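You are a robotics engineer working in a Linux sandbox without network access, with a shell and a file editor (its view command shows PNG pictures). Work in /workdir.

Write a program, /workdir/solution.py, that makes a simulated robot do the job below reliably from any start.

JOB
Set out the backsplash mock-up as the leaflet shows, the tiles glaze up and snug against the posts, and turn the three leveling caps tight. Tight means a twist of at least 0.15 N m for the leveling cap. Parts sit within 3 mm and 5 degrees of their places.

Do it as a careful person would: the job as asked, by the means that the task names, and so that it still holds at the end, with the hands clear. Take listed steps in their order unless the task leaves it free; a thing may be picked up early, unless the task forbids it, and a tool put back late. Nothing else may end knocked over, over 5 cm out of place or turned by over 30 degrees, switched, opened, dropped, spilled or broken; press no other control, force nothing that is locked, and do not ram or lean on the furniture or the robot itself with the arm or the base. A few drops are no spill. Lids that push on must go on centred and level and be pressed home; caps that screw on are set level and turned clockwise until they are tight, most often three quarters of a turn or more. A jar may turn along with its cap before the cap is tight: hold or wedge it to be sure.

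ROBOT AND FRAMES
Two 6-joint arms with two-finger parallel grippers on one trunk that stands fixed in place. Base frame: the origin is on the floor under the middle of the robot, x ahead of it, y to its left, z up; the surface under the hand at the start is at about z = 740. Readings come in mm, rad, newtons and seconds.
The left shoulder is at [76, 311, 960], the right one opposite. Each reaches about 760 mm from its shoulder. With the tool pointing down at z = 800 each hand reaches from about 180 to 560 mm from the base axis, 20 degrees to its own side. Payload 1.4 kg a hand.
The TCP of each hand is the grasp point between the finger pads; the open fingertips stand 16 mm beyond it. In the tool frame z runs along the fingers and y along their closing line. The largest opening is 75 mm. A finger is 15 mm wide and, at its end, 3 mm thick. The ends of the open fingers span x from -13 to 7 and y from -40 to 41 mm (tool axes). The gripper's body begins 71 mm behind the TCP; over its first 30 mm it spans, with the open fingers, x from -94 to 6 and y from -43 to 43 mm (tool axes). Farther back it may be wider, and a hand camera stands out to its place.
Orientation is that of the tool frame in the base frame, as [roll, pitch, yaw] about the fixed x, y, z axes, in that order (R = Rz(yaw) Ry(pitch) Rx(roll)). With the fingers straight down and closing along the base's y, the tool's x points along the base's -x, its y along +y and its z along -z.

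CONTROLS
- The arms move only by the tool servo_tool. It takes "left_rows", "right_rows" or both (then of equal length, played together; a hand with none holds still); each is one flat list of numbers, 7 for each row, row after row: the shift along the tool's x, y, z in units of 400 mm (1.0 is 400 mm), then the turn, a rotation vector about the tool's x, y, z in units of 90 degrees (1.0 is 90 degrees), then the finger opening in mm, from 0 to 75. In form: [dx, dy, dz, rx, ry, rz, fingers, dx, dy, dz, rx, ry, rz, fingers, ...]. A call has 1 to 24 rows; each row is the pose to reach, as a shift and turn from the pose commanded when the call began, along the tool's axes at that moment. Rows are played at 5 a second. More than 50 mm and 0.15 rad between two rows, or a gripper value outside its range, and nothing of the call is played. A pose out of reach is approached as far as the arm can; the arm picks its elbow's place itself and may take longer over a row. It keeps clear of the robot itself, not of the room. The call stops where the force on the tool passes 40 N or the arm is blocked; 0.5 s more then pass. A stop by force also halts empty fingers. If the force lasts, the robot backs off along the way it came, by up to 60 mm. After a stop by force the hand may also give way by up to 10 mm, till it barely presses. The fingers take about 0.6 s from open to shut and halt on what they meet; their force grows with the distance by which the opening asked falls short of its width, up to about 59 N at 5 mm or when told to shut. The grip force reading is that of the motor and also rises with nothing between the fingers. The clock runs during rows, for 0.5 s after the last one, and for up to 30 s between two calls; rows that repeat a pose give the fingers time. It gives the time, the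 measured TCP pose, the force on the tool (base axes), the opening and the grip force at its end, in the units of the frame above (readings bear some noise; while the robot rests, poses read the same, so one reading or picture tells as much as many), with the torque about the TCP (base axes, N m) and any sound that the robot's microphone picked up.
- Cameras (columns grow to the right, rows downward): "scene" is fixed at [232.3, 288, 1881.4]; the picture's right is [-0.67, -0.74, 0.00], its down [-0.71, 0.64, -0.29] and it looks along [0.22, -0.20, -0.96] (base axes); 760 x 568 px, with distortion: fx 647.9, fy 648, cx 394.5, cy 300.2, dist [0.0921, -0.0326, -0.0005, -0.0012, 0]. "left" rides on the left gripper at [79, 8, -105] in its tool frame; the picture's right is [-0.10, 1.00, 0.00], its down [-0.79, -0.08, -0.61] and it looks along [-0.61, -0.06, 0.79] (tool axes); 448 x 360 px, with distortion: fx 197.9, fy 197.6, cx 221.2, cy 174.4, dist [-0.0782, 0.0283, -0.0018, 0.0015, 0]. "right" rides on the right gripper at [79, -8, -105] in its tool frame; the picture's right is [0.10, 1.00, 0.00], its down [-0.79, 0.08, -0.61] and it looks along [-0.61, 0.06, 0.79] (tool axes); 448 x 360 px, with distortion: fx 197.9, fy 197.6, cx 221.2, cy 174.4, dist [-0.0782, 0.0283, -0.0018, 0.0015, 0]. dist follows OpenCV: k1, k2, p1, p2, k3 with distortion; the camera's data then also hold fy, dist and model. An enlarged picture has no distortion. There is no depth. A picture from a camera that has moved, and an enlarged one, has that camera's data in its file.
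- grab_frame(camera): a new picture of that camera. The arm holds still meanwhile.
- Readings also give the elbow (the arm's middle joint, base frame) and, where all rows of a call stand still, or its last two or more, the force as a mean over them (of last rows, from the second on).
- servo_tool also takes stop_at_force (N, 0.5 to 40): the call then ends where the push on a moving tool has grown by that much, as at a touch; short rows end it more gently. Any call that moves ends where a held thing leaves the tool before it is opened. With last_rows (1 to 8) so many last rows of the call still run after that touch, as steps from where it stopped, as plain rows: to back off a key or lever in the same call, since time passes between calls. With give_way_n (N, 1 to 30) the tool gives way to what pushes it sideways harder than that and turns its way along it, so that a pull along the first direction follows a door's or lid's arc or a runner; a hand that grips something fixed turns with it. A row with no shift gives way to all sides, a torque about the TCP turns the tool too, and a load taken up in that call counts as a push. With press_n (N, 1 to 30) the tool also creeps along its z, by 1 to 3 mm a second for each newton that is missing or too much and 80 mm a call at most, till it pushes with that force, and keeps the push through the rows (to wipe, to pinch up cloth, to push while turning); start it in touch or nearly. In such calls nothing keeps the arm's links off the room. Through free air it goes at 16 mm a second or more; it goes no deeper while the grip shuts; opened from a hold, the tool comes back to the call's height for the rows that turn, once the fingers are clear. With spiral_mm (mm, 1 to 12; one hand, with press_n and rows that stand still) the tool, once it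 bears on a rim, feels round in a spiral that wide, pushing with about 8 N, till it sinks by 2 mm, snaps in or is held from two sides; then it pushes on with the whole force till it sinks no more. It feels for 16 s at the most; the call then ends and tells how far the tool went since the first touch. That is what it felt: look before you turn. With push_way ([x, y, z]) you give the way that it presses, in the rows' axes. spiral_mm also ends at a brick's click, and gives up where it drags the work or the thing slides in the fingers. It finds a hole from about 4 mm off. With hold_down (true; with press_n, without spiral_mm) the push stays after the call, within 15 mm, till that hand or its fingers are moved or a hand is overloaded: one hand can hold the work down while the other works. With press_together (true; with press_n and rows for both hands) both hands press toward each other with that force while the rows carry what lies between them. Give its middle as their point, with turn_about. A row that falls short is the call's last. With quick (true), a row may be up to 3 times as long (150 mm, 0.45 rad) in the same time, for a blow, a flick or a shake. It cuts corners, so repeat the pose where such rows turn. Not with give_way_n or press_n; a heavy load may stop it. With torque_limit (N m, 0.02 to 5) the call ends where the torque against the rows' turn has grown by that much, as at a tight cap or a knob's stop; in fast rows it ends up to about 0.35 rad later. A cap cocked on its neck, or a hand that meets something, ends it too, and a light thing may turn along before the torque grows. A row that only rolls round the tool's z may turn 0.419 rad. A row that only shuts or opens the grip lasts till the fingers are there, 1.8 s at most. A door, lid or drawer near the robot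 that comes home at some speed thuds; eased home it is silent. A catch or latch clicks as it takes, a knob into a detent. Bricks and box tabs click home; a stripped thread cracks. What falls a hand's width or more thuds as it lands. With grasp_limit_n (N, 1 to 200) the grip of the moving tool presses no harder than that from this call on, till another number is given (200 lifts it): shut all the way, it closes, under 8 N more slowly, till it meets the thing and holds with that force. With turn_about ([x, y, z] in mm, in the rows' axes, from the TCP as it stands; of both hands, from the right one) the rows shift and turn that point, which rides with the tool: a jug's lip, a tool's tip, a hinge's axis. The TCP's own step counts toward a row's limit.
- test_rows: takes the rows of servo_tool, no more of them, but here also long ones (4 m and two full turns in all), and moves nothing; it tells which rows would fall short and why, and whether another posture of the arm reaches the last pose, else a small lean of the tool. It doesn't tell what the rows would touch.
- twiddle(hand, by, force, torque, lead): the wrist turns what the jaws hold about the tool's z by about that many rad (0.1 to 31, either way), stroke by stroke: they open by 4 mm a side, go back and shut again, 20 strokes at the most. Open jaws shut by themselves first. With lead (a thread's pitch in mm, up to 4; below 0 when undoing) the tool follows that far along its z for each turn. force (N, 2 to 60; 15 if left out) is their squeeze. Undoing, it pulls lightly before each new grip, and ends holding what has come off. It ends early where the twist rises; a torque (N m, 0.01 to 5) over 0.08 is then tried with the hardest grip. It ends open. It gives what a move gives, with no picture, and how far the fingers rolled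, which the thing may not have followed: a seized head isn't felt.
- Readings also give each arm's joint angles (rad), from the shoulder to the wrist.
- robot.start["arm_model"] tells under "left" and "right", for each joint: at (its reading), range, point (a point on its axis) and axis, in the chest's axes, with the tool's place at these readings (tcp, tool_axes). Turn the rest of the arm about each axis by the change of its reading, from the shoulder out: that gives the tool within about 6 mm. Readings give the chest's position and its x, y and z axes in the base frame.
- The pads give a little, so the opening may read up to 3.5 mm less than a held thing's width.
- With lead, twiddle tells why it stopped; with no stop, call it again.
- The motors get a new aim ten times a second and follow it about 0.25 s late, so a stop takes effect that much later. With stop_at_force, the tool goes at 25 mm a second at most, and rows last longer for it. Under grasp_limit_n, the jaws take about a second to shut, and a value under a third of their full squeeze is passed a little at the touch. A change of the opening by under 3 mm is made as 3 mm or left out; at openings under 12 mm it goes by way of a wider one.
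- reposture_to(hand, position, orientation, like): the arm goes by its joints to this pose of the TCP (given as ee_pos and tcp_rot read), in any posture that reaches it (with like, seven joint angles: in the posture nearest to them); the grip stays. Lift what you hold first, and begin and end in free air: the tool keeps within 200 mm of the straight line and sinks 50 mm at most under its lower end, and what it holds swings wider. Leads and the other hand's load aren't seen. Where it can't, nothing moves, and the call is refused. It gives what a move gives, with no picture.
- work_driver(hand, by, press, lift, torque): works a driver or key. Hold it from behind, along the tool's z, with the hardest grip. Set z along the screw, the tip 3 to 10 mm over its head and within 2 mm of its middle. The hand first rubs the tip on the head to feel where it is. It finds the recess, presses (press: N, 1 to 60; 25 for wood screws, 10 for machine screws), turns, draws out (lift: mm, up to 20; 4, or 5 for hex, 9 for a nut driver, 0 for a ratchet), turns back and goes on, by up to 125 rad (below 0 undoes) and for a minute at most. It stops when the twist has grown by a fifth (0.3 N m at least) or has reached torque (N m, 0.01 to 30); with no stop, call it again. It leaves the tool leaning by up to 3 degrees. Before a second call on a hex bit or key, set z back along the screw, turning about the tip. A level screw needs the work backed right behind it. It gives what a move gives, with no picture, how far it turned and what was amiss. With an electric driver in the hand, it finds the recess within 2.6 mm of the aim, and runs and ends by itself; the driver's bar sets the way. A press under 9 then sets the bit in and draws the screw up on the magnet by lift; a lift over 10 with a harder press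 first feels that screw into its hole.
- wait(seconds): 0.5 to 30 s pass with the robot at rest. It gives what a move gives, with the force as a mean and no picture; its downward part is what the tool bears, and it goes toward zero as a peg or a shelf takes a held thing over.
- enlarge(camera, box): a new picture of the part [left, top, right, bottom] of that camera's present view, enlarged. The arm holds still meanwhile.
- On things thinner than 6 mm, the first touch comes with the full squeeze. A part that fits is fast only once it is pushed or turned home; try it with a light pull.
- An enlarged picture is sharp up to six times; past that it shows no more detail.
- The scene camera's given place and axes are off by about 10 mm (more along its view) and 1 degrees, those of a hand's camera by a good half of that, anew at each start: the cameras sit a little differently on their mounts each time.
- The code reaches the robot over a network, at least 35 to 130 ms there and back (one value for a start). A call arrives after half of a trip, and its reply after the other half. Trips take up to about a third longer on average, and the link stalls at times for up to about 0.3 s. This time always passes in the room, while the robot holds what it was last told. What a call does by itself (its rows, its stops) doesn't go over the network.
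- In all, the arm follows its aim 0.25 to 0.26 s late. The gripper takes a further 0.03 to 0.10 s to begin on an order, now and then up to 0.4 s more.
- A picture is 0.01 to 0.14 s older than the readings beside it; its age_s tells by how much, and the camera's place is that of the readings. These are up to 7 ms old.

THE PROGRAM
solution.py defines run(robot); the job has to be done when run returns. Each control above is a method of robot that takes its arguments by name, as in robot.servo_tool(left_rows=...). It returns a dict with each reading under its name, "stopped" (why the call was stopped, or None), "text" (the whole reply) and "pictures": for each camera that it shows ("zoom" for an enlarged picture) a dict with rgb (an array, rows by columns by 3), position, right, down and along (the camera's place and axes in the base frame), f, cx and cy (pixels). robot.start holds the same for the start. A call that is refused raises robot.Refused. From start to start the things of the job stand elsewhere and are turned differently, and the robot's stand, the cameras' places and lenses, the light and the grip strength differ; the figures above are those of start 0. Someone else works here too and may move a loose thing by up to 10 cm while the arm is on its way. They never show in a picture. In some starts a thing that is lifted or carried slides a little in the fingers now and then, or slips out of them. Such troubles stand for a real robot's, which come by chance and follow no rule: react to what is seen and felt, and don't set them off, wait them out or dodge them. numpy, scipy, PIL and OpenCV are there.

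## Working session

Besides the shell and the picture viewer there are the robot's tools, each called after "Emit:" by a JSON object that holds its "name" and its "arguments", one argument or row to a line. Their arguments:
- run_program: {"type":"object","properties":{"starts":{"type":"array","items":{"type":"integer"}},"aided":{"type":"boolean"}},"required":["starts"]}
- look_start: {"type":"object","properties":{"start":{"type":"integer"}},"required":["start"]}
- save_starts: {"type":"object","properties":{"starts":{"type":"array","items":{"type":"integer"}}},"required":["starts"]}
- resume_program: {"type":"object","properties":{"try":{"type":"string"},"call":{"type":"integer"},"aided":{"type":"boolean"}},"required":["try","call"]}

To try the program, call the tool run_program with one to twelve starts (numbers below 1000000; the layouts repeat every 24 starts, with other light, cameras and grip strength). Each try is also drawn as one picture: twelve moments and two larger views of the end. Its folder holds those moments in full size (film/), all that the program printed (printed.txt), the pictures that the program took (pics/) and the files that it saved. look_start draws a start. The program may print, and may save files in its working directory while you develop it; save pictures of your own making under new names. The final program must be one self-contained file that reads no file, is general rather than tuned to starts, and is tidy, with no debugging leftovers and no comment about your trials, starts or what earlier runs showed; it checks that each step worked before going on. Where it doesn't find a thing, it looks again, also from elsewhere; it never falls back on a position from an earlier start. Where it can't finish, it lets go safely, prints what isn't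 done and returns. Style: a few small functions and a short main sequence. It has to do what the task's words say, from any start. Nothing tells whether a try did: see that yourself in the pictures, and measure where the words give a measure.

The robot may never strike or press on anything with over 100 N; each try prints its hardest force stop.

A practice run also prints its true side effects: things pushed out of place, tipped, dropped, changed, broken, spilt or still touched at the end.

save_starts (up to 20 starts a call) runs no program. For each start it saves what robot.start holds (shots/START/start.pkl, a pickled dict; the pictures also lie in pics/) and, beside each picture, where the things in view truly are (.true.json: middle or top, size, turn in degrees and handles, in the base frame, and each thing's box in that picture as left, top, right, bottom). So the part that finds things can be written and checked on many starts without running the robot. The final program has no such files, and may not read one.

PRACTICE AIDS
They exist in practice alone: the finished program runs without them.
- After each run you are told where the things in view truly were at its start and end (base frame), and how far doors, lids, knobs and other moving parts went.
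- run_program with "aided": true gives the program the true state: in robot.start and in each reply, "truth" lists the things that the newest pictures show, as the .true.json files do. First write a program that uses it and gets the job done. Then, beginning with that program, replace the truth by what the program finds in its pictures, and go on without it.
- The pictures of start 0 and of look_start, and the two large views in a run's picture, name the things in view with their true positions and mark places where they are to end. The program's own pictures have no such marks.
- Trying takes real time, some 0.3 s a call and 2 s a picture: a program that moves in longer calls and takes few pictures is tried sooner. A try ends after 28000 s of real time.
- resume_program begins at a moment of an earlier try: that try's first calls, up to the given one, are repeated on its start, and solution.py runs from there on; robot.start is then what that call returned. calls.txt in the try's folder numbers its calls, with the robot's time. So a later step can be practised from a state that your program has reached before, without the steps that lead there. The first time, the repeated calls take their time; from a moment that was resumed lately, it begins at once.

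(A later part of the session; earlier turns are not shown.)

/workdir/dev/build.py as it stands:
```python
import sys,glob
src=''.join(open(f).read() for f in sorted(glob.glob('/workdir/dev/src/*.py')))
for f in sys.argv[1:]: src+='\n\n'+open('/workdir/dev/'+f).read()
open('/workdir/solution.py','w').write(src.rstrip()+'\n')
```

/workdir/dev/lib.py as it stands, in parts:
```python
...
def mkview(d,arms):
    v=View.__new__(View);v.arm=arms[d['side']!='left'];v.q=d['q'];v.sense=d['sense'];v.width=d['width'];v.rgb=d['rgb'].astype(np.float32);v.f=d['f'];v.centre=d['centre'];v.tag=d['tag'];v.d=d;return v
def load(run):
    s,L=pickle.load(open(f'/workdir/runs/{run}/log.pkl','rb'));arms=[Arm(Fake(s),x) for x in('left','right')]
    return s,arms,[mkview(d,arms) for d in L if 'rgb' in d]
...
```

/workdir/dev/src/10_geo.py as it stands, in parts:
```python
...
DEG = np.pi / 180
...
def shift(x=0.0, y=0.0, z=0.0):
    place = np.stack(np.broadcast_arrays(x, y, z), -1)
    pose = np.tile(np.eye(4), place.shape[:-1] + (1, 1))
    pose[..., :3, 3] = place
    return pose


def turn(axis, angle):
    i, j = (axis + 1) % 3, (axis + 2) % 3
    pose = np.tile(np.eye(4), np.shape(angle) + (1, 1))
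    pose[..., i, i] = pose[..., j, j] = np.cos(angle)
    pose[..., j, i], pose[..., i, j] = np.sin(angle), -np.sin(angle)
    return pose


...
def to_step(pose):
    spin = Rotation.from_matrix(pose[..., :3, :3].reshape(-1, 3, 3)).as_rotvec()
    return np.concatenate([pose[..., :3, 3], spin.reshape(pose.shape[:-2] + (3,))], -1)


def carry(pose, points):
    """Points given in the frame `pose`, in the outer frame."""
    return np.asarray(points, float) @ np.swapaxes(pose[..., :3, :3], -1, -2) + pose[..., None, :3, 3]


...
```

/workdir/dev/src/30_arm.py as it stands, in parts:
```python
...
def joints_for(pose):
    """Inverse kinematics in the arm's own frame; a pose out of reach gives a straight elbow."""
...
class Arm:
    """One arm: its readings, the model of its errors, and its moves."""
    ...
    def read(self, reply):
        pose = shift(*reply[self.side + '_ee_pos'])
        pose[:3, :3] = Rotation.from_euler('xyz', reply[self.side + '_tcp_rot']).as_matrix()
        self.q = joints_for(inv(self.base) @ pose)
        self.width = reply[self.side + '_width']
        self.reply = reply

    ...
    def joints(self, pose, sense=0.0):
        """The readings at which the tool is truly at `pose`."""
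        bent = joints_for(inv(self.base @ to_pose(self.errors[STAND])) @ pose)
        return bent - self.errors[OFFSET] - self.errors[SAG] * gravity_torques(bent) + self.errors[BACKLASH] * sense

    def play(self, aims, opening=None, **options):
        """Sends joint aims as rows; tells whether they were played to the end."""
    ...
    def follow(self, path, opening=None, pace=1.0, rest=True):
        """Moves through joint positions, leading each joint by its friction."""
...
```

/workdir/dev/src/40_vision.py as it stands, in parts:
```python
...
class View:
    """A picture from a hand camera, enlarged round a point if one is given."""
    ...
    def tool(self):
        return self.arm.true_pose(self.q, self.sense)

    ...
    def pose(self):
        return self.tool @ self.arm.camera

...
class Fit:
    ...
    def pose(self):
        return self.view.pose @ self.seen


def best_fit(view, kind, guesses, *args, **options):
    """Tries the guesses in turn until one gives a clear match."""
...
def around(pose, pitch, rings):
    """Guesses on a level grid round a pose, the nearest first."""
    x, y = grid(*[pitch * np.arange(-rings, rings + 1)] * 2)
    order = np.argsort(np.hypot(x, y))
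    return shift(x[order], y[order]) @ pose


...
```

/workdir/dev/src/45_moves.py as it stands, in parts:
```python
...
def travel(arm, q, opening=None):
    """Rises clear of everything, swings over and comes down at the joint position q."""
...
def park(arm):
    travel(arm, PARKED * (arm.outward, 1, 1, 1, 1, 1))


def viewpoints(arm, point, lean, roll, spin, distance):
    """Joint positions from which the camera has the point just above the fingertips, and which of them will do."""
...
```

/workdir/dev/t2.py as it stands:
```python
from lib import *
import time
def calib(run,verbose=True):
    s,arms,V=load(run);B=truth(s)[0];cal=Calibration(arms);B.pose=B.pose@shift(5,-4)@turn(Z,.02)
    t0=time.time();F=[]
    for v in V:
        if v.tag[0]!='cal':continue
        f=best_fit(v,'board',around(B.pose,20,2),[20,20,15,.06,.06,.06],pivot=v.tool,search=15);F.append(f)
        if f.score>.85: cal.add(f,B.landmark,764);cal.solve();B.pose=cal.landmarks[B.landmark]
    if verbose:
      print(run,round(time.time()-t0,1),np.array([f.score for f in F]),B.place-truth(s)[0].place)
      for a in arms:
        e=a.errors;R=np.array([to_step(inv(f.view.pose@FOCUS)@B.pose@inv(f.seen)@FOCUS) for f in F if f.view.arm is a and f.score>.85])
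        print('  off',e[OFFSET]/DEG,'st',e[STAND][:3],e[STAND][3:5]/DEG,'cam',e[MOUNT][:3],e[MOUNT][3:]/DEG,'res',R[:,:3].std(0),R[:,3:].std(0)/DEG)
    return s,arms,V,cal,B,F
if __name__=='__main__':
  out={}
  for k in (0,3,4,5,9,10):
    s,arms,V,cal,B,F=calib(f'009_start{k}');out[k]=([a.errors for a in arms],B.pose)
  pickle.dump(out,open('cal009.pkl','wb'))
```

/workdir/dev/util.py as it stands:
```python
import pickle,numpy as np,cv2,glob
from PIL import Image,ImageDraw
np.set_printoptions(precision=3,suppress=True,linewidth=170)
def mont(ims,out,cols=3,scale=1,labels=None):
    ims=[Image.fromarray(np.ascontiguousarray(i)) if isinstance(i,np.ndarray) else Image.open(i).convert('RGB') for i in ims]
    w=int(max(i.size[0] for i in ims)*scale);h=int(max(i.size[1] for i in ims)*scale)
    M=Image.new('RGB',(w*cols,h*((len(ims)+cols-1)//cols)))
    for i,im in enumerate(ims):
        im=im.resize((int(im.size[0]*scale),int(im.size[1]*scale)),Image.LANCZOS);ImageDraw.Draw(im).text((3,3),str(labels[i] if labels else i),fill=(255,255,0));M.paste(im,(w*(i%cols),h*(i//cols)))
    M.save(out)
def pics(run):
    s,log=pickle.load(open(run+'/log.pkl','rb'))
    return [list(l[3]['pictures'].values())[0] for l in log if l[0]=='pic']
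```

```bash
cd /workdir/dev; cat > t5.py <<'E'
from t2 import *
for k,i in ((9,0),(0,1)):
    s,arms,V,cal,B,F=calib(f'009_start{k}',False);a=arms[i];prev=None
    for f in [f for f in F if f.view.arm is a and f.score>.85]:
        T=B.pose@inv(f.seen)@inv(a.camera);q=a.joints(T,f.view.sense)
        if prev is not None: print(k,f.view.tag[1],'dq',(q-f.view.q)/DEG,'move',(f.view.q-prev)/DEG,'dp',T[:3,3]-f.view.tool[:3,3])
        prev=f.view.q
Js=sorted(glob.glob(f'../runs/009_start9/pics/*_zoom.json'));print([json.load(open(j)).get('age_s') for j in Js[:20]])
E
python3 t5.py
```

```text
9 1 dq [ 0.06  0.06 -0.13  0.06 -0.1   0.09] move [ -5.08 -21.33  51.41 -52.31  -0.09  -0.38] dp [0.42 0.19 0.06]
9 2 dq [-0.05  1.83 -6.5   1.83  0.05  0.09] move [ 10.21  36.87 -67.43  55.37   0.03   0.3 ] dp [10.63 -3.94 13.33]
9 3 dq [ 0.2  -0.08  0.15 -0.23 -0.42  0.37] move [  1.51 -37.14  69.49 -51.78  -3.37 -54.04] dp [0.04 0.74 0.3 ]
9 4 dq [ 0.19  0.41 -7.66  0.83 -0.05  0.04] move [ -4.39  43.92 -77.23  61.84   2.94 -33.73] dp [22.45 -7.03 33.97]
9 5 dq [ 0.07 -0.38  3.02 -0.02 -0.14  0.07] move [ 21.54 -10.96  27.72 -15.92 -26.23  28.35] dp [-11.97   0.48  -9.08]
9 6 dq [-0.04 -0.75  1.44 -0.71  0.08  0.01] move [-11.88   6.19 -21.82   7.24  -0.97  72.71] dp [-1.04  0.1   0.01]
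9 7 dq [-0.09 -0.28  0.64 -0.48  0.14 -0.03] move [-29.14  -2.13   3.03  -5.86  56.15 -26.43] dp [-0.27 -0.36 -0.2 ]
9 8 dq [ 0.    0.09  0.12 -0.38  0.14  0.05] move [ 3.64 -4.37 18.95 -1.52 -1.68 72.5 ] dp [ 0.62  0.03 -1.1 ]
9 9 dq [ 0.01 -0.53  0.82 -0.5  -0.11 -0.07] move [  6.33   7.63 -23.15  17.49 -26.78  28.58] dp [-0.17 -0.17  0.97]
9 10 dq [-0.22  0.11  1.17 -0.46  0.33 -0.13] move [ -4.19 -36.85  68.29 -61.75   3.26 -33.4 ] dp [-4.81  2.23 -6.85]
0 1 dq [-0.08  0.07  0.46 -0.96  0.15  0.04] move [ -4.62 -36.31  74.05 -64.04   0.15   0.53] dp [ 0.54  0.12 -1.44]
0 2 dq [ 0.04  1.37 -2.53  1.58 -0.13  0.01] move [  8.98  51.3  -88.47  57.86  -0.22  -0.3 ] dp [-0.14 -0.17 -1.19]
0 3 dq [ 0.63  0.36  0.07 -0.64 -0.78  0.16] move [  3.12 -41.95  77.09 -50.1   -3.8  -53.35] dp [-1.02  3.04 -1.75]
0 4 dq [-0.   -0.24  0.33 -0.26  0.04 -0.15] move [ -4.32  22.73 -39.39  46.59   3.85 -33.85] dp [-0.31 -0.12  0.29]
0 5 dq [ 0.37  2.05 -3.63  1.61 -0.75  0.33] move [ 19.16  24.45 -37.6   11.13 -26.53  26.9 ] dp [-0.08  3.   -0.92]
0 6 dq [-0.03  0.95 -1.97  1.43  0.03  0.27] move [ -9.47 -15.36  21.97 -13.38  -1.28  73.94] dp [0.58 0.67 0.47]
0 7 dq [ 0.02 -0.26  0.37 -0.28 -0.12  0.09] move [-31.34  -8.59  15.37  -6.23  55.77 -28.64] dp [-0.51 -0.21  0.18]
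0 8 dq [-0.06 -1.33  2.65 -1.15 -0.01 -0.18] move [  4.88  27.19 -42.62  22.06  -0.95  74.95] dp [-1.79 -1.33  0.01]
0 9 dq [ 0.04  0.4  -1.43  0.57 -0.09  0.  ] move [  5.91 -17.55  25.89  -5.93 -26.85  27.05] dp [2.44 1.37 2.76]
0 10 dq [-0.03 -0.17  0.35 -0.56  0.12 -0.08] move [ -4.61 -38.33  64.01 -56.65   3.46 -33.65] dp [-0.1   0.06  0.12]
[0.109, 0.125, 0.117, 0.133, 0.115, 0.116, 0.108, 0.134, 0.13, 0.114, 0.108, 0.107, 0.125, 0.133, 0.126, 0.12, 0.114, 0.128, 0.13, 0.136]
```

```bash
cd /workdir/dev; cat > log.py <<'E'
import pickle
LOG=[]
def snap(arm,tag,point=None,zoom=1):
    v=View(arm,point,zoom);LOG.append(dict(tag=tag,side=arm.side,q=v.q,sense=v.sense,width=v.width,rgb=v.rgb.astype(np.uint8),f=v.f,centre=v.centre,aim=arm.aim,reply={k:x for k,x in arm.reply.items() if k.startswith(arm.side) or k=='time'}));return v
np.set_printoptions(precision=2,suppress=True,linewidth=190)
E
cat > p2.py <<'E'
def camq(arm):
    c=arm.robot.enlarge(camera=arm.side,box=[0,0,448,360])['pictures']['zoom']
    T=shift(*c['position']);T[:3,:3]=np.transpose([c['right'],c['down'],c['along']]);return joints_for(inv(arm.base)@T@inv(arm.lens))
def run(robot):
    arms=[Arm(robot,s) for s in('left','right')]
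    for arm in arms: park(arm)
    arm=arms[0]
    a=np.array([-0.29,0.51,0.17,0.35,-0.06,-0.95]);b=np.array([-0.36,1.25,-1.14,1.40,-0.01,-1.54]);c=np.array([0.01,1.09,-0.69,1.15,-0.47,-1.04])
    for pace in(1,.5):
        for q in(a,b,c):
            t=arm.reply['time'];arm.follow(np.linspace(arm.aim,q,10),pace=pace);print('pace',pace,'dt',round(arm.reply['time']-t,1),(arm.q-q)/DEG,arm.reply['text'][:60].replace('\n',' '))
            print(np.array([(camq(arm)-q)[1:4]/DEG for _ in range(9)]).T)
            arm.read(robot.wait(seconds=.5));print(arm.reply['time'],(arm.q-q)/DEG)
    B=shift(538,36,764)@turn(Z,-91*DEG)
    q,ok=viewpoints(arm,carry(B,[(-90,-10,0)])[0],np.arange(10,60,4.),0,0,190);q=q[ok.argmax()];travel(arm,q);arm.read(robot.wait(seconds=2))
    for j in(0,4):
        for d in [1.2,1.0,.6,.2,0,-.2,-.4,-.6,-.8,-1.0,-1.2,-.6,0,.2,.4,.6,.8,1.2,0]:
            p=q.copy();p[j]+=d*DEG*(1 if j==0 else 1.4);arm.play([p,p]);snap(arm,('bl',j,d))
    pickle.dump((robot.start,LOG),open('log.pkl','wb'))
E
python3 build.py log.py p2.py
```

```text
(no output)
```

Emit:
{"name": "run_program", "arguments": {
  "starts": [9],
  "aided": true
}}

```text
start 9: the program ran to its end; ended at 83 s after 146 calls; force stops 0; side effects: none; picture: runs/010_start9/film.png
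truly, at the start (base frame, mm): tile mock-up board middle [538.0, 36.0, 769.0], turned -91.0 degrees; cream half tile middle [645.0, -331.0, 745.0], turned 34.0 degrees; teal subway tile middle [365.0, 175.0, 745.0], turned -126.0 degrees; teal subway tile middle [605.0, 514.0, 745.0], turned -76.0 degrees; cream half tile middle [512.0, -328.0, 745.0], turned -71.0 degrees; teal subway tile middle [730.0, 336.0, 745.0], turned -28.0 degrees; cream subway tile middle [457.0, 299.0, 745.0], turned -79.0 degrees; teal subway tile middle [293.0, 352.0, 745.0], turned -33.0 degrees; joint spacer middle [425.0, -70.0, 752.0], turned 92.0 degrees; joint spacer middle [472.0, -417.0, 752.0], turned 127.0 degrees; edge trim middle [693.0, -2.0, 745.0], turned -88.0 degrees; leveling cap middle [352.0, -126.0, 757.0], turned -142.0 degrees; leveling cap middle [432.0, -211.0, 757.0], turned 88.0 degrees; leveling cap middle [397.0, -378.0, 757.0], turned 32.0 degrees
truly, at the end (base frame, mm): tile mock-up board middle [538.0, 36.0, 769.0], turned -91.0 degrees; cream half tile middle [645.0, -331.0, 745.0], turned 34.0 degrees; teal subway tile middle [365.0, 175.0, 745.0], turned -126.0 degrees; teal subway tile middle [605.0, 514.0, 745.0], turned -76.0 degrees; cream half tile middle [512.0, -328.0, 745.0], turned -71.0 degrees; teal subway tile middle [730.0, 336.0, 745.0], turned -28.0 degrees; cream subway tile middle [457.0, 299.0, 745.0], turned -79.0 degrees; teal subway tile middle [293.0, 352.0, 745.0], turned -33.0 degrees; joint spacer middle [425.0, -70.0, 752.0], turned 92.0 degrees; joint spacer middle [472.0, -417.0, 752.0], turned 127.0 degrees; edge trim middle [693.0, -2.0, 745.0], turned -88.0 degrees; leveling cap middle [352.0, -126.0, 757.0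], turned -142.0 degrees; leveling cap middle [432.0, -211.0, 757.0], turned 88.0 degrees; leveling cap middle [397.0, -378.0, 757.0], turned 32.0 degrees; leaflet middle [861.0, 18.0, 873.0], turned -91.0 degrees
pace 1 dt 7.7 [ 0.08 -0.03 -0.36 -0.04  0.01  0.16] time: 11.1 left_ee_pos: [506.9, 119.8, 868.3] left_tcp_rot: 
[[-0.01 -0.01 -0.01 -0.01 -0.01 -0.01 -0.01 -0.01 -0.01]
 [-0.25 -0.25 -0.25 -0.26 -0.25 -0.25 -0.25 -0.25 -0.25]
 [-0.19 -0.19 -0.18 -0.18 -0.19 -0.19 -0.19 -0.19 -0.19]]
12.7 [ 0.08 -0.01 -0.34 -0.08  0.01  0.16]
pace 1 dt 2.7 [ 0.23  2.07 -1.76  1.68 -0.05  0.12] time: 15.4 left_ee_pos: [539.4, 72.9, 825.9] left_tcp_rot: [
[[ 1.64  1.4   1.7   1.58  1.6   1.62  1.66  1.61  1.69]
 [-1.13 -0.75 -1.34 -1.07 -1.09 -1.08 -1.15 -1.08 -1.23]
 [ 1.17  0.74  0.89  0.71  0.72  0.71  0.75  0.71  0.76]]
17.0 [ 0.23  1.74 -2.19  1.05 -0.04  0.11]
pace 1 dt 2.1 [ 0.04 -0.65  1.47 -0.59  0.24 -0.12] time: 19.1 left_ee_pos: [543.5, 196.6, 835.3] left_tcp_rot: 
[[-0.64 -0.64 -0.64 -0.69 -0.62 -0.6  -0.63 -0.63 -0.61]
 [ 1.8   1.98  1.89  1.78  1.59  1.5   1.56  1.62  1.61]
 [-0.63 -0.69 -0.69 -0.7  -0.68 -0.69 -0.71 -0.74 -0.72]]
20.7 [ 0.07 -0.61  0.96 -0.6   0.27 -0.13]
pace 0.5 dt 4.2 [ 0.06  0.03  0.16  0.04 -0.01 -0.04] time: 24.9 left_ee_pos: [503.7, 120.4, 864.8] left_tcp_rot: 
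[[ 0.02  0.02  0.03  0.03  0.02  0.02  0.02  0.02  0.02]
 [ 0.31  0.32  0.29  0.29  0.3   0.3   0.3   0.3   0.3 ]
 [-0.15 -0.16 -0.15 -0.15 -0.15 -0.15 -0.15 -0.15 -0.15]]
26.4 [ 0.08  0.03  0.11  0.09 -0.02 -0.02]
pace 0.5 dt 4.2 [ 0.09  1.99 -2.74  2.72  0.24 -0.12] time: 30.6 left_ee_pos: [538.7, 72.7, 830.6] left_tcp_rot: [
[[ 1.31  1.74  1.43  1.44  1.35  1.4   1.45  1.36  1.36]
 [-0.92 -1.65 -1.31 -1.53 -1.4  -1.46 -1.53 -1.36 -1.36]
 [ 1.75  2.08  1.46  1.28  1.09  1.09  1.14  1.06  1.06]]
32.2 [ 0.1   2.58 -3.51  2.43  0.23 -0.12]
pace 0.5 dt 3.1 [-0.03 -0.01  1.36  0.09  0.42 -0.13] time: 35.3 left_ee_pos: [540.0, 196.4, 830.5] left_tcp_rot: 
[[ 0.01  0.02  0.01 -0.03 -0.08 -0.06 -0.06 -0.07 -0.07]
 [ 1.59  1.48  1.33  1.07  0.97  0.91  0.91  0.91  0.91]
 [-0.03  0.   -0.02 -0.05 -0.09 -0.07 -0.07 -0.07 -0.07]]
36.9 [ 0.01 -0.13  0.92 -0.13  0.41 -0.19]
```

```bash
cd /workdir/dev; cat > t7.py <<'E'
from lib import *
from PIL import Image
C=pickle.load(open('cal009.pkl','rb'));s,arms,V=load('010_start9');B=C[9][1]
for a,e in zip(arms,C[9][0]):a.errors=e
arm=arms[0]
Js=sorted(glob.glob(f'../runs/010_start9/pics/*_zoom.json'))
for i,j in enumerate(Js[:54]):
    if i//9 not in(1,2,4):continue
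    c=json.load(open(j));T=shift(*c['position']);T[:3,:3]=np.transpose([c['right'],c['down'],c['along']])
    v=mkview(dict(side='left',q=joints_for(inv(arm.base)@T@inv(arm.lens)),sense=np.zeros(6),width=75,rgb=np.array(Image.open(j[:-4]+'png').convert('RGB')),f=c['f'],centre=np.array([c['cx'],c['cy']]),tag=0),arms)
    f=best_fit(v,'board',around(B,20,2),[20,20,15,.06,.06,.06],pivot=v.tool,search=15);T=B@inv(f.seen)@inv(arm.camera)
    print(i,'%.2f'%f.score,T[:3,3]-v.tool[:3,3],(arm.joints(T)-v.q)/DEG,v.tool[:3,3])
q0=None
for v in V:
    f=best_fit(v,'board',around(B,20,1),[20,20,15,.06,.06,.06],pivot=v.tool,search=15);q=arm.joints(B@inv(f.seen)@inv(arm.camera));j=v.tag[1]
    print(j,'cmd %.2f read %.2f true %.2f diff %.2f'%tuple(np.array([v.d['aim'][j]-V[4].d['aim'][j],v.q[j]-V[4].d['aim'][j],q[j]-V[4].d['aim'][j],q[j]-v.q[j]])/DEG),end=' | ' if V.index(v)%2==0 else '\n')
E
python3 t7.py
```

```text
9 0.99 [23.39 -7.76 35.86] [ 0.14  0.7  -8.66  1.41 -0.04  0.05] [542.23  51.14 829.06]
10 0.99 [24.09 -8.17 37.87] [ 0.13  0.7  -9.04  1.5  -0.08  0.07] [543.22  50.98 829.58]
11 0.99 [24.59 -8.43 38.59] [ 0.13  0.36 -8.46  1.01 -0.1   0.08] [543.99  50.79 829.56]
12 0.99 [24.8  -8.63 37.58] [ 0.11  0.6  -8.73  0.98 -0.07  0.06] [544.03  50.79 829.38]
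13 0.99 [24.55 -8.54 36.73] [ 0.11  0.68 -8.71  0.98 -0.07  0.06] [544.01  50.78 829.27]
14 0.99 [23.34 -8.11 34.82] [ 0.1   0.85 -8.72  1.11 -0.05  0.06] [543.98  50.8  829.06]
15 0.99 [22.64 -7.87 33.71] [ 0.1   0.92 -8.65  1.16 -0.04  0.05] [543.97  50.81 829.05]
16 0.99 [21.17 -7.22 31.42] [ 0.11  1.17 -8.72  1.41 -0.06  0.06] [544.01  50.8  829.17]
17 0.99 [19.58 -6.56 29.41] [ 0.11  1.27 -8.56  1.55 -0.03  0.05] [544.13  50.67 829.18]
18 0.99 [-22.42   0.12 -17.58] [-0.02 -0.76  5.89 -0.6   0.04 -0.06] [550.16 180.69 836.32]
19 0.99 [-21.83   0.35 -16.93] [ 0.   -0.74  5.7  -0.53  0.04 -0.02] [549.6  180.48 835.64]
20 0.99 [-22.1    0.28 -17.16] [-0.02 -0.78  5.81 -0.56  0.08 -0.08] [549.97 180.47 836.01]
21 0.99 [-21.37   0.14 -16.97] [-0.02 -0.64  5.49 -0.45  0.05 -0.03] [550.63 180.67 836.89]
22 0.99 [-20.69   0.26 -16.29] [ 0.   -0.59  5.24 -0.33 -0.01  0.03] [551.22 180.57 837.08]
23 0.99 [-18.32   0.2  -14.26] [-0.01 -0.55  4.62 -0.22  0.03 -0.01] [551.55 180.57 837.25]
24 0.99 [-16.88   0.23 -13.26] [ 0.01 -0.45  4.17 -0.13 -0.01  0.03] [551.44 180.57 837.25]
25 0.99 [-14.42   0.14 -11.09] [-0.02 -0.37  3.44  0.04  0.05 -0.04] [551.28 180.56 837.02]
26 0.98 [-12.6    0.15  -9.57] [-0.01 -0.34  3.02  0.04  0.02 -0.01] [551.23 180.56 836.89]
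36 0.98 [17.11 -5.97 27.44] [ 0.07  1.54 -8.88  2.   -0.02  0.05] [539.87  51.52 830.67]
37 0.98 [16.87 -5.85 28.03] [ 0.07  1.11 -8.15  1.65 -0.    0.06] [540.08  51.35 830.05]
38 0.98 [15.18 -5.47 26.66] [ 0.03  1.42 -8.49  2.21  0.03  0.02] [542.02  50.74 831.5 ]
39 0.99 [14.6  -5.22 25.85] [ 0.04  1.41 -8.27  2.18  0.    0.03] [543.43  50.28 832.46]
40 0.99 [15.07 -5.34 25.56] [ 0.05  1.52 -8.4   2.13 -0.01  0.05] [543.88  49.99 832.76]
41 0.99 [15.1  -5.47 25.45] [ 0.04  1.5  -8.34  2.05 -0.01  0.04] [544.    49.99 832.57]
42 0.99 [14.64 -5.25 24.08] [ 0.04  1.6  -8.26  1.99  0.    0.04] [543.94  50.   832.45]
43 0.99 [13.41 -4.7  21.98] [ 0.05  1.89 -8.44  2.22 -0.    0.05] [543.84  50.01 832.44]
44 0.98 [11.91 -4.11 19.91] [ 0.05  0.6  -5.4   0.91 -0.01  0.05] [543.84  50.01 832.44]
0 cmd 1.20 read 0.97 true 0.81 diff -0.16 | 0 cmd 1.00 read 0.89 true 0.81 diff -0.08
0 cmd 0.60 read 0.73 true 0.80 diff 0.07 | 0 cmd 0.20 read 0.52 true 0.66 diff 0.14
0 cmd 0.00 read 0.30 true 0.50 diff 0.20 | 0 cmd -0.20 read 0.06 true 0.23 diff 0.18
0 cmd -0.40 read -0.10 true 0.07 diff 0.17 | 0 cmd -0.60 read -0.28 true -0.10 diff 0.18
0 cmd -0.80 read -0.53 true -0.37 diff 0.16 | 0 cmd -1.00 read -0.78 true -0.63 diff 0.15
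0 cmd -1.20 read -0.91 true -0.74 diff 0.16 | 0 cmd -0.60 read -0.71 true -0.74 diff -0.04
0 cmd 0.00 read -0.24 true -0.36 diff -0.12 | 0 cmd 0.20 read -0.09 true -0.23 diff -0.14
0 cmd 0.40 read 0.10 true -0.01 diff -0.11 | 0 cmd 0.60 read 0.29 true 0.16 diff -0.14
0 cmd 0.80 read 0.59 true 0.42 diff -0.17 | 0 cmd 1.20 read 0.98 true 0.84 diff -0.14
0 cmd 0.00 read 0.37 true 0.53 diff 0.15 | 4 cmd 1.68 read 1.12 true 1.16 diff 0.04
4 cmd 1.40 read 1.13 true 1.17 diff 0.04 | 4 cmd 0.84 read 0.90 true 1.10 diff 0.20
4 cmd 0.28 read 0.62 true 0.75 diff 0.13 | 4 cmd 0.00 read 0.50 true 0.75 diff 0.25
4 cmd -0.28 read 0.20 true 0.42 diff 0.23 | 4 cmd -0.56 read 0.02 true 0.24 diff 0.22
4 cmd -0.84 read -0.61 true -0.39 diff 0.21 | 4 cmd -1.12 read -0.62 true -0.39 diff 0.23
4 cmd -1.40 read -0.78 true -0.61 diff 0.17 | 4 cmd -1.68 read -1.30 true -1.16 diff 0.14
4 cmd -0.84 read -1.18 true -1.14 diff 0.04 | 4 cmd 0.00 read -0.50 true -0.48 diff 0.02
4 cmd 0.28 read -0.50 true -0.48 diff 0.02 | 4 cmd 0.56 read 0.09 true 0.19 diff 0.10
4 cmd 0.84 read 0.08 true 0.19 diff 0.11 | 4 cmd 1.12 read 0.76 true 0.84 diff 0.08
4 cmd 1.68 read 1.52 true 1.48 diff -0.03 | 4 cmd 0.00 read 0.19 true 0.42 diff 0.23
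```

```bash
cd /workdir/dev; cat > p3.py <<'E'
def run(robot):
    arms=[Arm(robot,s) for s in('left','right')]
    for arm in arms: park(arm)
    for arm in arms:
        m=np.array([arm.outward,1,1,1,arm.outward,arm.outward])
        a=np.array([-0.4,0.51,0.17,0.35,0,0])*m;b=np.array([-0.4,1.2,-1.12,1.36,0,0])*m;c=np.array([-0.4,0.95,-0.7,1.15,0,0])*m;d=np.array([-0.4,0.7,-0.3,1.0,0,0])*m
        def watch(tag,n):
            for i in range(n):
                snap(arm,(tag,i));arm.read(robot.wait(seconds=.5))
        def go(q,pace=1): arm.follow(np.linspace(arm.aim,q,10),pace=pace)
        go(a);watch('a',3);go(b);watch('ab',14 if arm.side=='left' else 5)
        if arm.side=='left':
            go(a);watch('ba',5);go(c);watch('ac',5);go(a);watch('ca',2);go(d);watch('ad',3);go(c);watch('dc',3)
            for k in(1,2,3,4): go(c+(b-c)*k/4,.3);watch('cb%d'%k,3)
            go(a);watch('ba',3)
            arm.play(np.linspace(a,b,16)[1:]);watch('plain',6)
        park(arm)
    pickle.dump((robot.start,LOG),open('log.pkl','wb'))
E
python3 build.py log.py p3.py
cat > t8.py <<'E'
from lib import *
C=pickle.load(open('cal009.pkl','rb'))
for run in sys.argv[1:]:
  k=int(run.split('start')[1]);s,arms,V=load(run);B=C[k][1]
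  for a,e in zip(arms,C[k][0]):a.errors=e
  for v in V:
    f=best_fit(v,'board',around(B,20,2),[20,20,15,.06,.06,.06],pivot=v.tool,search=15);T=B@inv(f.seen)@inv(v.arm.camera)
    pitch=(turn(Z,-v.q[0])@T@inv(v.tool)@turn(Z,v.q[0]));r=v.d['reply']
    if v.tag[1]==0:print('\n',k,v.arm.side,v.tag[0],end=': ')
    print('%.1f/%.1f%s'%(to_step(pitch)[4]/DEG,(v.q-v.d['aim'])[2]/DEG,'' if f.score>.85 else '?'),end='  ')
E
```

```text
(no output)
```

Emit:
{"name": "run_program", "arguments": {
  "starts": [9,0],
  "aided": true
}}

```text
start 9: the program ran to its end; ended at 122 s after 147 calls; force stops 0; side effects: none; picture: runs/011_start9/film.png
truly, at the start (base frame, mm): tile mock-up board middle [538.0, 36.0, 769.0], turned -91.0 degrees; cream half tile middle [645.0, -331.0, 745.0], turned 34.0 degrees; teal subway tile middle [365.0, 175.0, 745.0], turned -126.0 degrees; teal subway tile middle [605.0, 514.0, 745.0], turned -76.0 degrees; cream half tile middle [512.0, -328.0, 745.0], turned -71.0 degrees; teal subway tile middle [730.0, 336.0, 745.0], turned -28.0 degrees; cream subway tile middle [457.0, 299.0, 745.0], turned -79.0 degrees; teal subway tile middle [293.0, 352.0, 745.0], turned -33.0 degrees; joint spacer middle [425.0, -70.0, 752.0], turned 92.0 degrees; joint spacer middle [472.0, -417.0, 752.0], turned 127.0 degrees; edge trim middle [693.0, -2.0, 745.0], turned -88.0 degrees; leveling cap middle [352.0, -126.0, 757.0], turned -142.0 degrees; leveling cap middle [432.0, -211.0, 757.0], turned 88.0 degrees; leveling cap middle [397.0, -378.0, 757.0], turned 32.0 degrees
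truly, at the end (base frame, mm): tile mock-up board middle [538.0, 36.0, 769.0], turned -91.0 degrees; cream half tile middle [645.0, -331.0, 745.0], turned 34.0 degrees; teal subway tile middle [365.0, 175.0, 745.0], turned -126.0 degrees; teal subway tile middle [605.0, 514.0, 745.0], turned -76.0 degrees; cream half tile middle [512.0, -328.0, 745.0], turned -71.0 degrees; teal subway tile middle [730.0, 336.0, 745.0], turned -28.0 degrees; cream subway tile middle [457.0, 299.0, 745.0], turned -79.0 degrees; teal subway tile middle [293.0, 352.0, 745.0], turned -33.0 degrees; joint spacer middle [425.0, -70.0, 752.0], turned 92.0 degrees; joint spacer middle [472.0, -417.0, 752.0], turned 127.0 degrees; edge trim middle [693.0, -2.0, 745.0], turned -88.0 degrees; leveling cap middle [352.0, -126.0, 757.0], turned -142.0 degrees; leveling cap middle [432.0, -211.0, 757.0], turned 88.0 degrees; leveling cap middle [397.0, -378.0, 757.0], turned 32.0 degrees

start 0: the program ran to its end; ended at 132 s after 147 calls; force stops 0; side effects: none; picture: runs/011_start0/film.png
truly, at the start (base frame, mm): tile mock-up board middle [477.0, 31.0, 769.0], turned -95.0 degrees; cream half tile middle [697.0, -362.0, 745.0], turned -111.0 degrees; teal subway tile middle [284.0, 285.0, 745.0], turned -13.0 degrees; teal subway tile middle [610.0, 473.0, 745.0], turned -100.0 degrees; cream half tile middle [477.0, -342.0, 745.0], turned -80.0 degrees; teal subway tile middle [642.0, 271.0, 745.0], turned 9.0 degrees; cream subway tile middle [499.0, 312.0, 745.0], turned -57.0 degrees; teal subway tile middle [496.0, 516.0, 745.0], turned -154.0 degrees; joint spacer middle [687.0, -270.0, 752.0], turned -119.0 degrees; joint spacer middle [308.0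, -391.0, 752.0], turned 157.0 degrees; edge trim middle [307.0, -77.0, 745.0], turned -102.0 degrees; leveling cap middle [391.0, -272.0, 757.0], turned 101.0 degrees; leveling cap middle [388.0, -363.0, 757.0], turned 162.0 degrees; leveling cap middle [407.0, -437.0, 757.0], turned -70.0 degrees
truly, at the end (base frame, mm): tile mock-up board middle [477.0, 31.0, 769.0], turned -95.0 degrees; cream half tile middle [697.0, -362.0, 745.0], turned -111.0 degrees; teal subway tile middle [284.0, 285.0, 745.0], turned -13.0 degrees; teal subway tile middle [610.0, 473.0, 745.0], turned -100.0 degrees; cream half tile middle [477.0, -342.0, 745.0], turned -80.0 degrees; teal subway tile middle [642.0, 271.0, 745.0], turned 9.0 degrees; cream subway tile middle [499.0, 312.0, 745.0], turned -57.0 degrees; teal subway tile middle [496.0, 516.0, 745.0], turned -154.0 degrees; joint spacer middle [687.0, -270.0, 752.0], turned -119.0 degrees; joint spacer middle [308.0, -391.0, 752.0], turned 157.0 degrees; edge trim middle [307.0, -77.0, 745.0], turned -102.0 degrees; leveling cap middle [391.0, -272.0, 757.0], turned 101.0 degrees; leveling cap middle [388.0, -363.0, 757.0], turned 162.0 degrees; leveling cap middle [407.0, -437.0, 757.0], turned -70.0 degrees
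```

```bash
cd /workdir/dev; python3 t8.py 011_start9 011_start0
```

```text
 9 left a: 0.1/-0.3  0.1/-0.2  0.1/-0.2  
 9 left ab: -1.6/-2.7?  -1.3/-1.9  0.2/-1.4  0.2/-1.0  0.3/-1.0  0.3/-0.8  0.2/-1.9  0.2/-1.6  0.2/-1.1  0.2/-1.0  0.2/-0.8  0.2/-0.8  0.2/-0.6  0.3/-0.6  
 9 left ba: 3.7/1.8?  0.3/1.5  -0.1/0.4  -0.1/0.4  -0.1/0.3  
 9 left ac: 0.1/-0.3  0.1/-0.3  0.1/-0.3  0.1/-0.3  0.1/-0.3  
 9 left ca: -0.1/-0.4  -0.1/-0.4  
 9 left ad: 0.2/0.1  0.2/0.2  0.2/0.2  
 9 left dc: 0.2/0.2  0.1/0.1  0.1/0.1  
 9 left cb1: 0.0/0.5  0.2/0.8  0.1/0.8  
 9 left cb2: 0.1/0.8  0.1/0.6  0.1/0.6  
 9 left cb3: -0.2/0.5  0.1/0.1  0.1/0.1  
 9 left cb4: -1.1/-3.1  0.3/-1.6  0.3/-1.4  
 9 left ba: -8.7/1.0?  1.4/1.3  -0.2/0.8  
 9 left plain: -4.5/1.5  0.1/-0.3  0.1/-0.0  0.1/0.0  0.1/0.3  0.2/0.3  
 9 right a: -0.3/-0.0  -0.0/0.1  -0.0/0.1  
 9 right ab: 2.3/2.1?  0.8/3.5  -0.2/3.1  -0.1/3.7  -0.1/3.5  
 0 left a: -0.1/0.1  -0.1/0.1  -0.1/0.1  
 0 left ab: 0.0/-0.3  -0.0/-0.4  -0.0/-0.4  -0.0/-0.4  -0.0/-0.2  -0.0/-0.2  -0.0/-0.2  -0.0/-0.1  -0.0/-0.1  -0.0/0.0  -0.0/0.0  -0.0/0.0  -0.0/0.0  0.0/0.0  
 0 left ba: -0.1/0.3  -0.1/0.3  -0.1/0.3  -0.1/0.3  -0.1/0.3  
 0 left ac: -0.0/0.7  -0.1/0.7  -0.0/0.7  -0.0/0.7  -0.0/0.8  
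 0 left ca: -0.2/0.4  -0.2/0.3  
 0 left ad: 0.1/0.1  -0.0/-0.0  -0.0/-0.0  
 0 left dc: -0.1/1.5  -0.1/1.4  -0.1/1.4  
 0 left cb1: -0.1/-0.2  -0.1/-0.1  -0.1/-0.1  
 0 left cb2: -0.0/-0.6  0.0/-0.5  0.0/-0.5  
 0 left cb3: -0.0/-2.2  0.0/-2.1  -0.0/-2.1  
 0 left cb4: 0.0/0.9  0.0/0.6  0.0/0.3  
 0 left ba: -0.1/0.4  -0.1/0.4  -0.2/0.3  
 0 left plain: -0.0/1.8  -0.1/1.1  -0.2/1.2  -0.1/1.2  -0.1/1.3  -0.1/1.5  
 0 right a: -0.4/-0.2  -0.3/-0.3  -0.3/-0.3  
 0 right ab: -0.9/-3.4?  -0.5/-5.2  -0.0/0.4  -0.1/0.1  -0.1/-0.4  
```

```bash
cd /workdir; ls; ls dev dev/src; wc -l dev/src/*
```

```text
dev
pics
runs
shots
solution.py
start0
dev:
build.py
cal009.pkl
cal_006_start0.pkl
cal_006_start25.pkl
e1.py
e2.py
e3.py
e4.py
e5.py
kin0.py
lib.py
log.py
m1.py
m10.py
m2.py
m3.py
m4.py
m5.py
m6.py
m7.py
m8.py
m9.py
mont.py
p1.py
p2.py
p3.py
src
t1.py
t2.py
t3.py
t4.py
t5.py
t6.py
t7.py
t8.py
util.py
v0.py

dev/src:
10_geo.py
20_shapes.py
30_arm.py
40_vision.py
45_moves.py
   77 dev/src/10_geo.py
  113 dev/src/20_shapes.py
  130 dev/src/30_arm.py
  247 dev/src/40_vision.py
   44 dev/src/45_moves.py
  611 total
```

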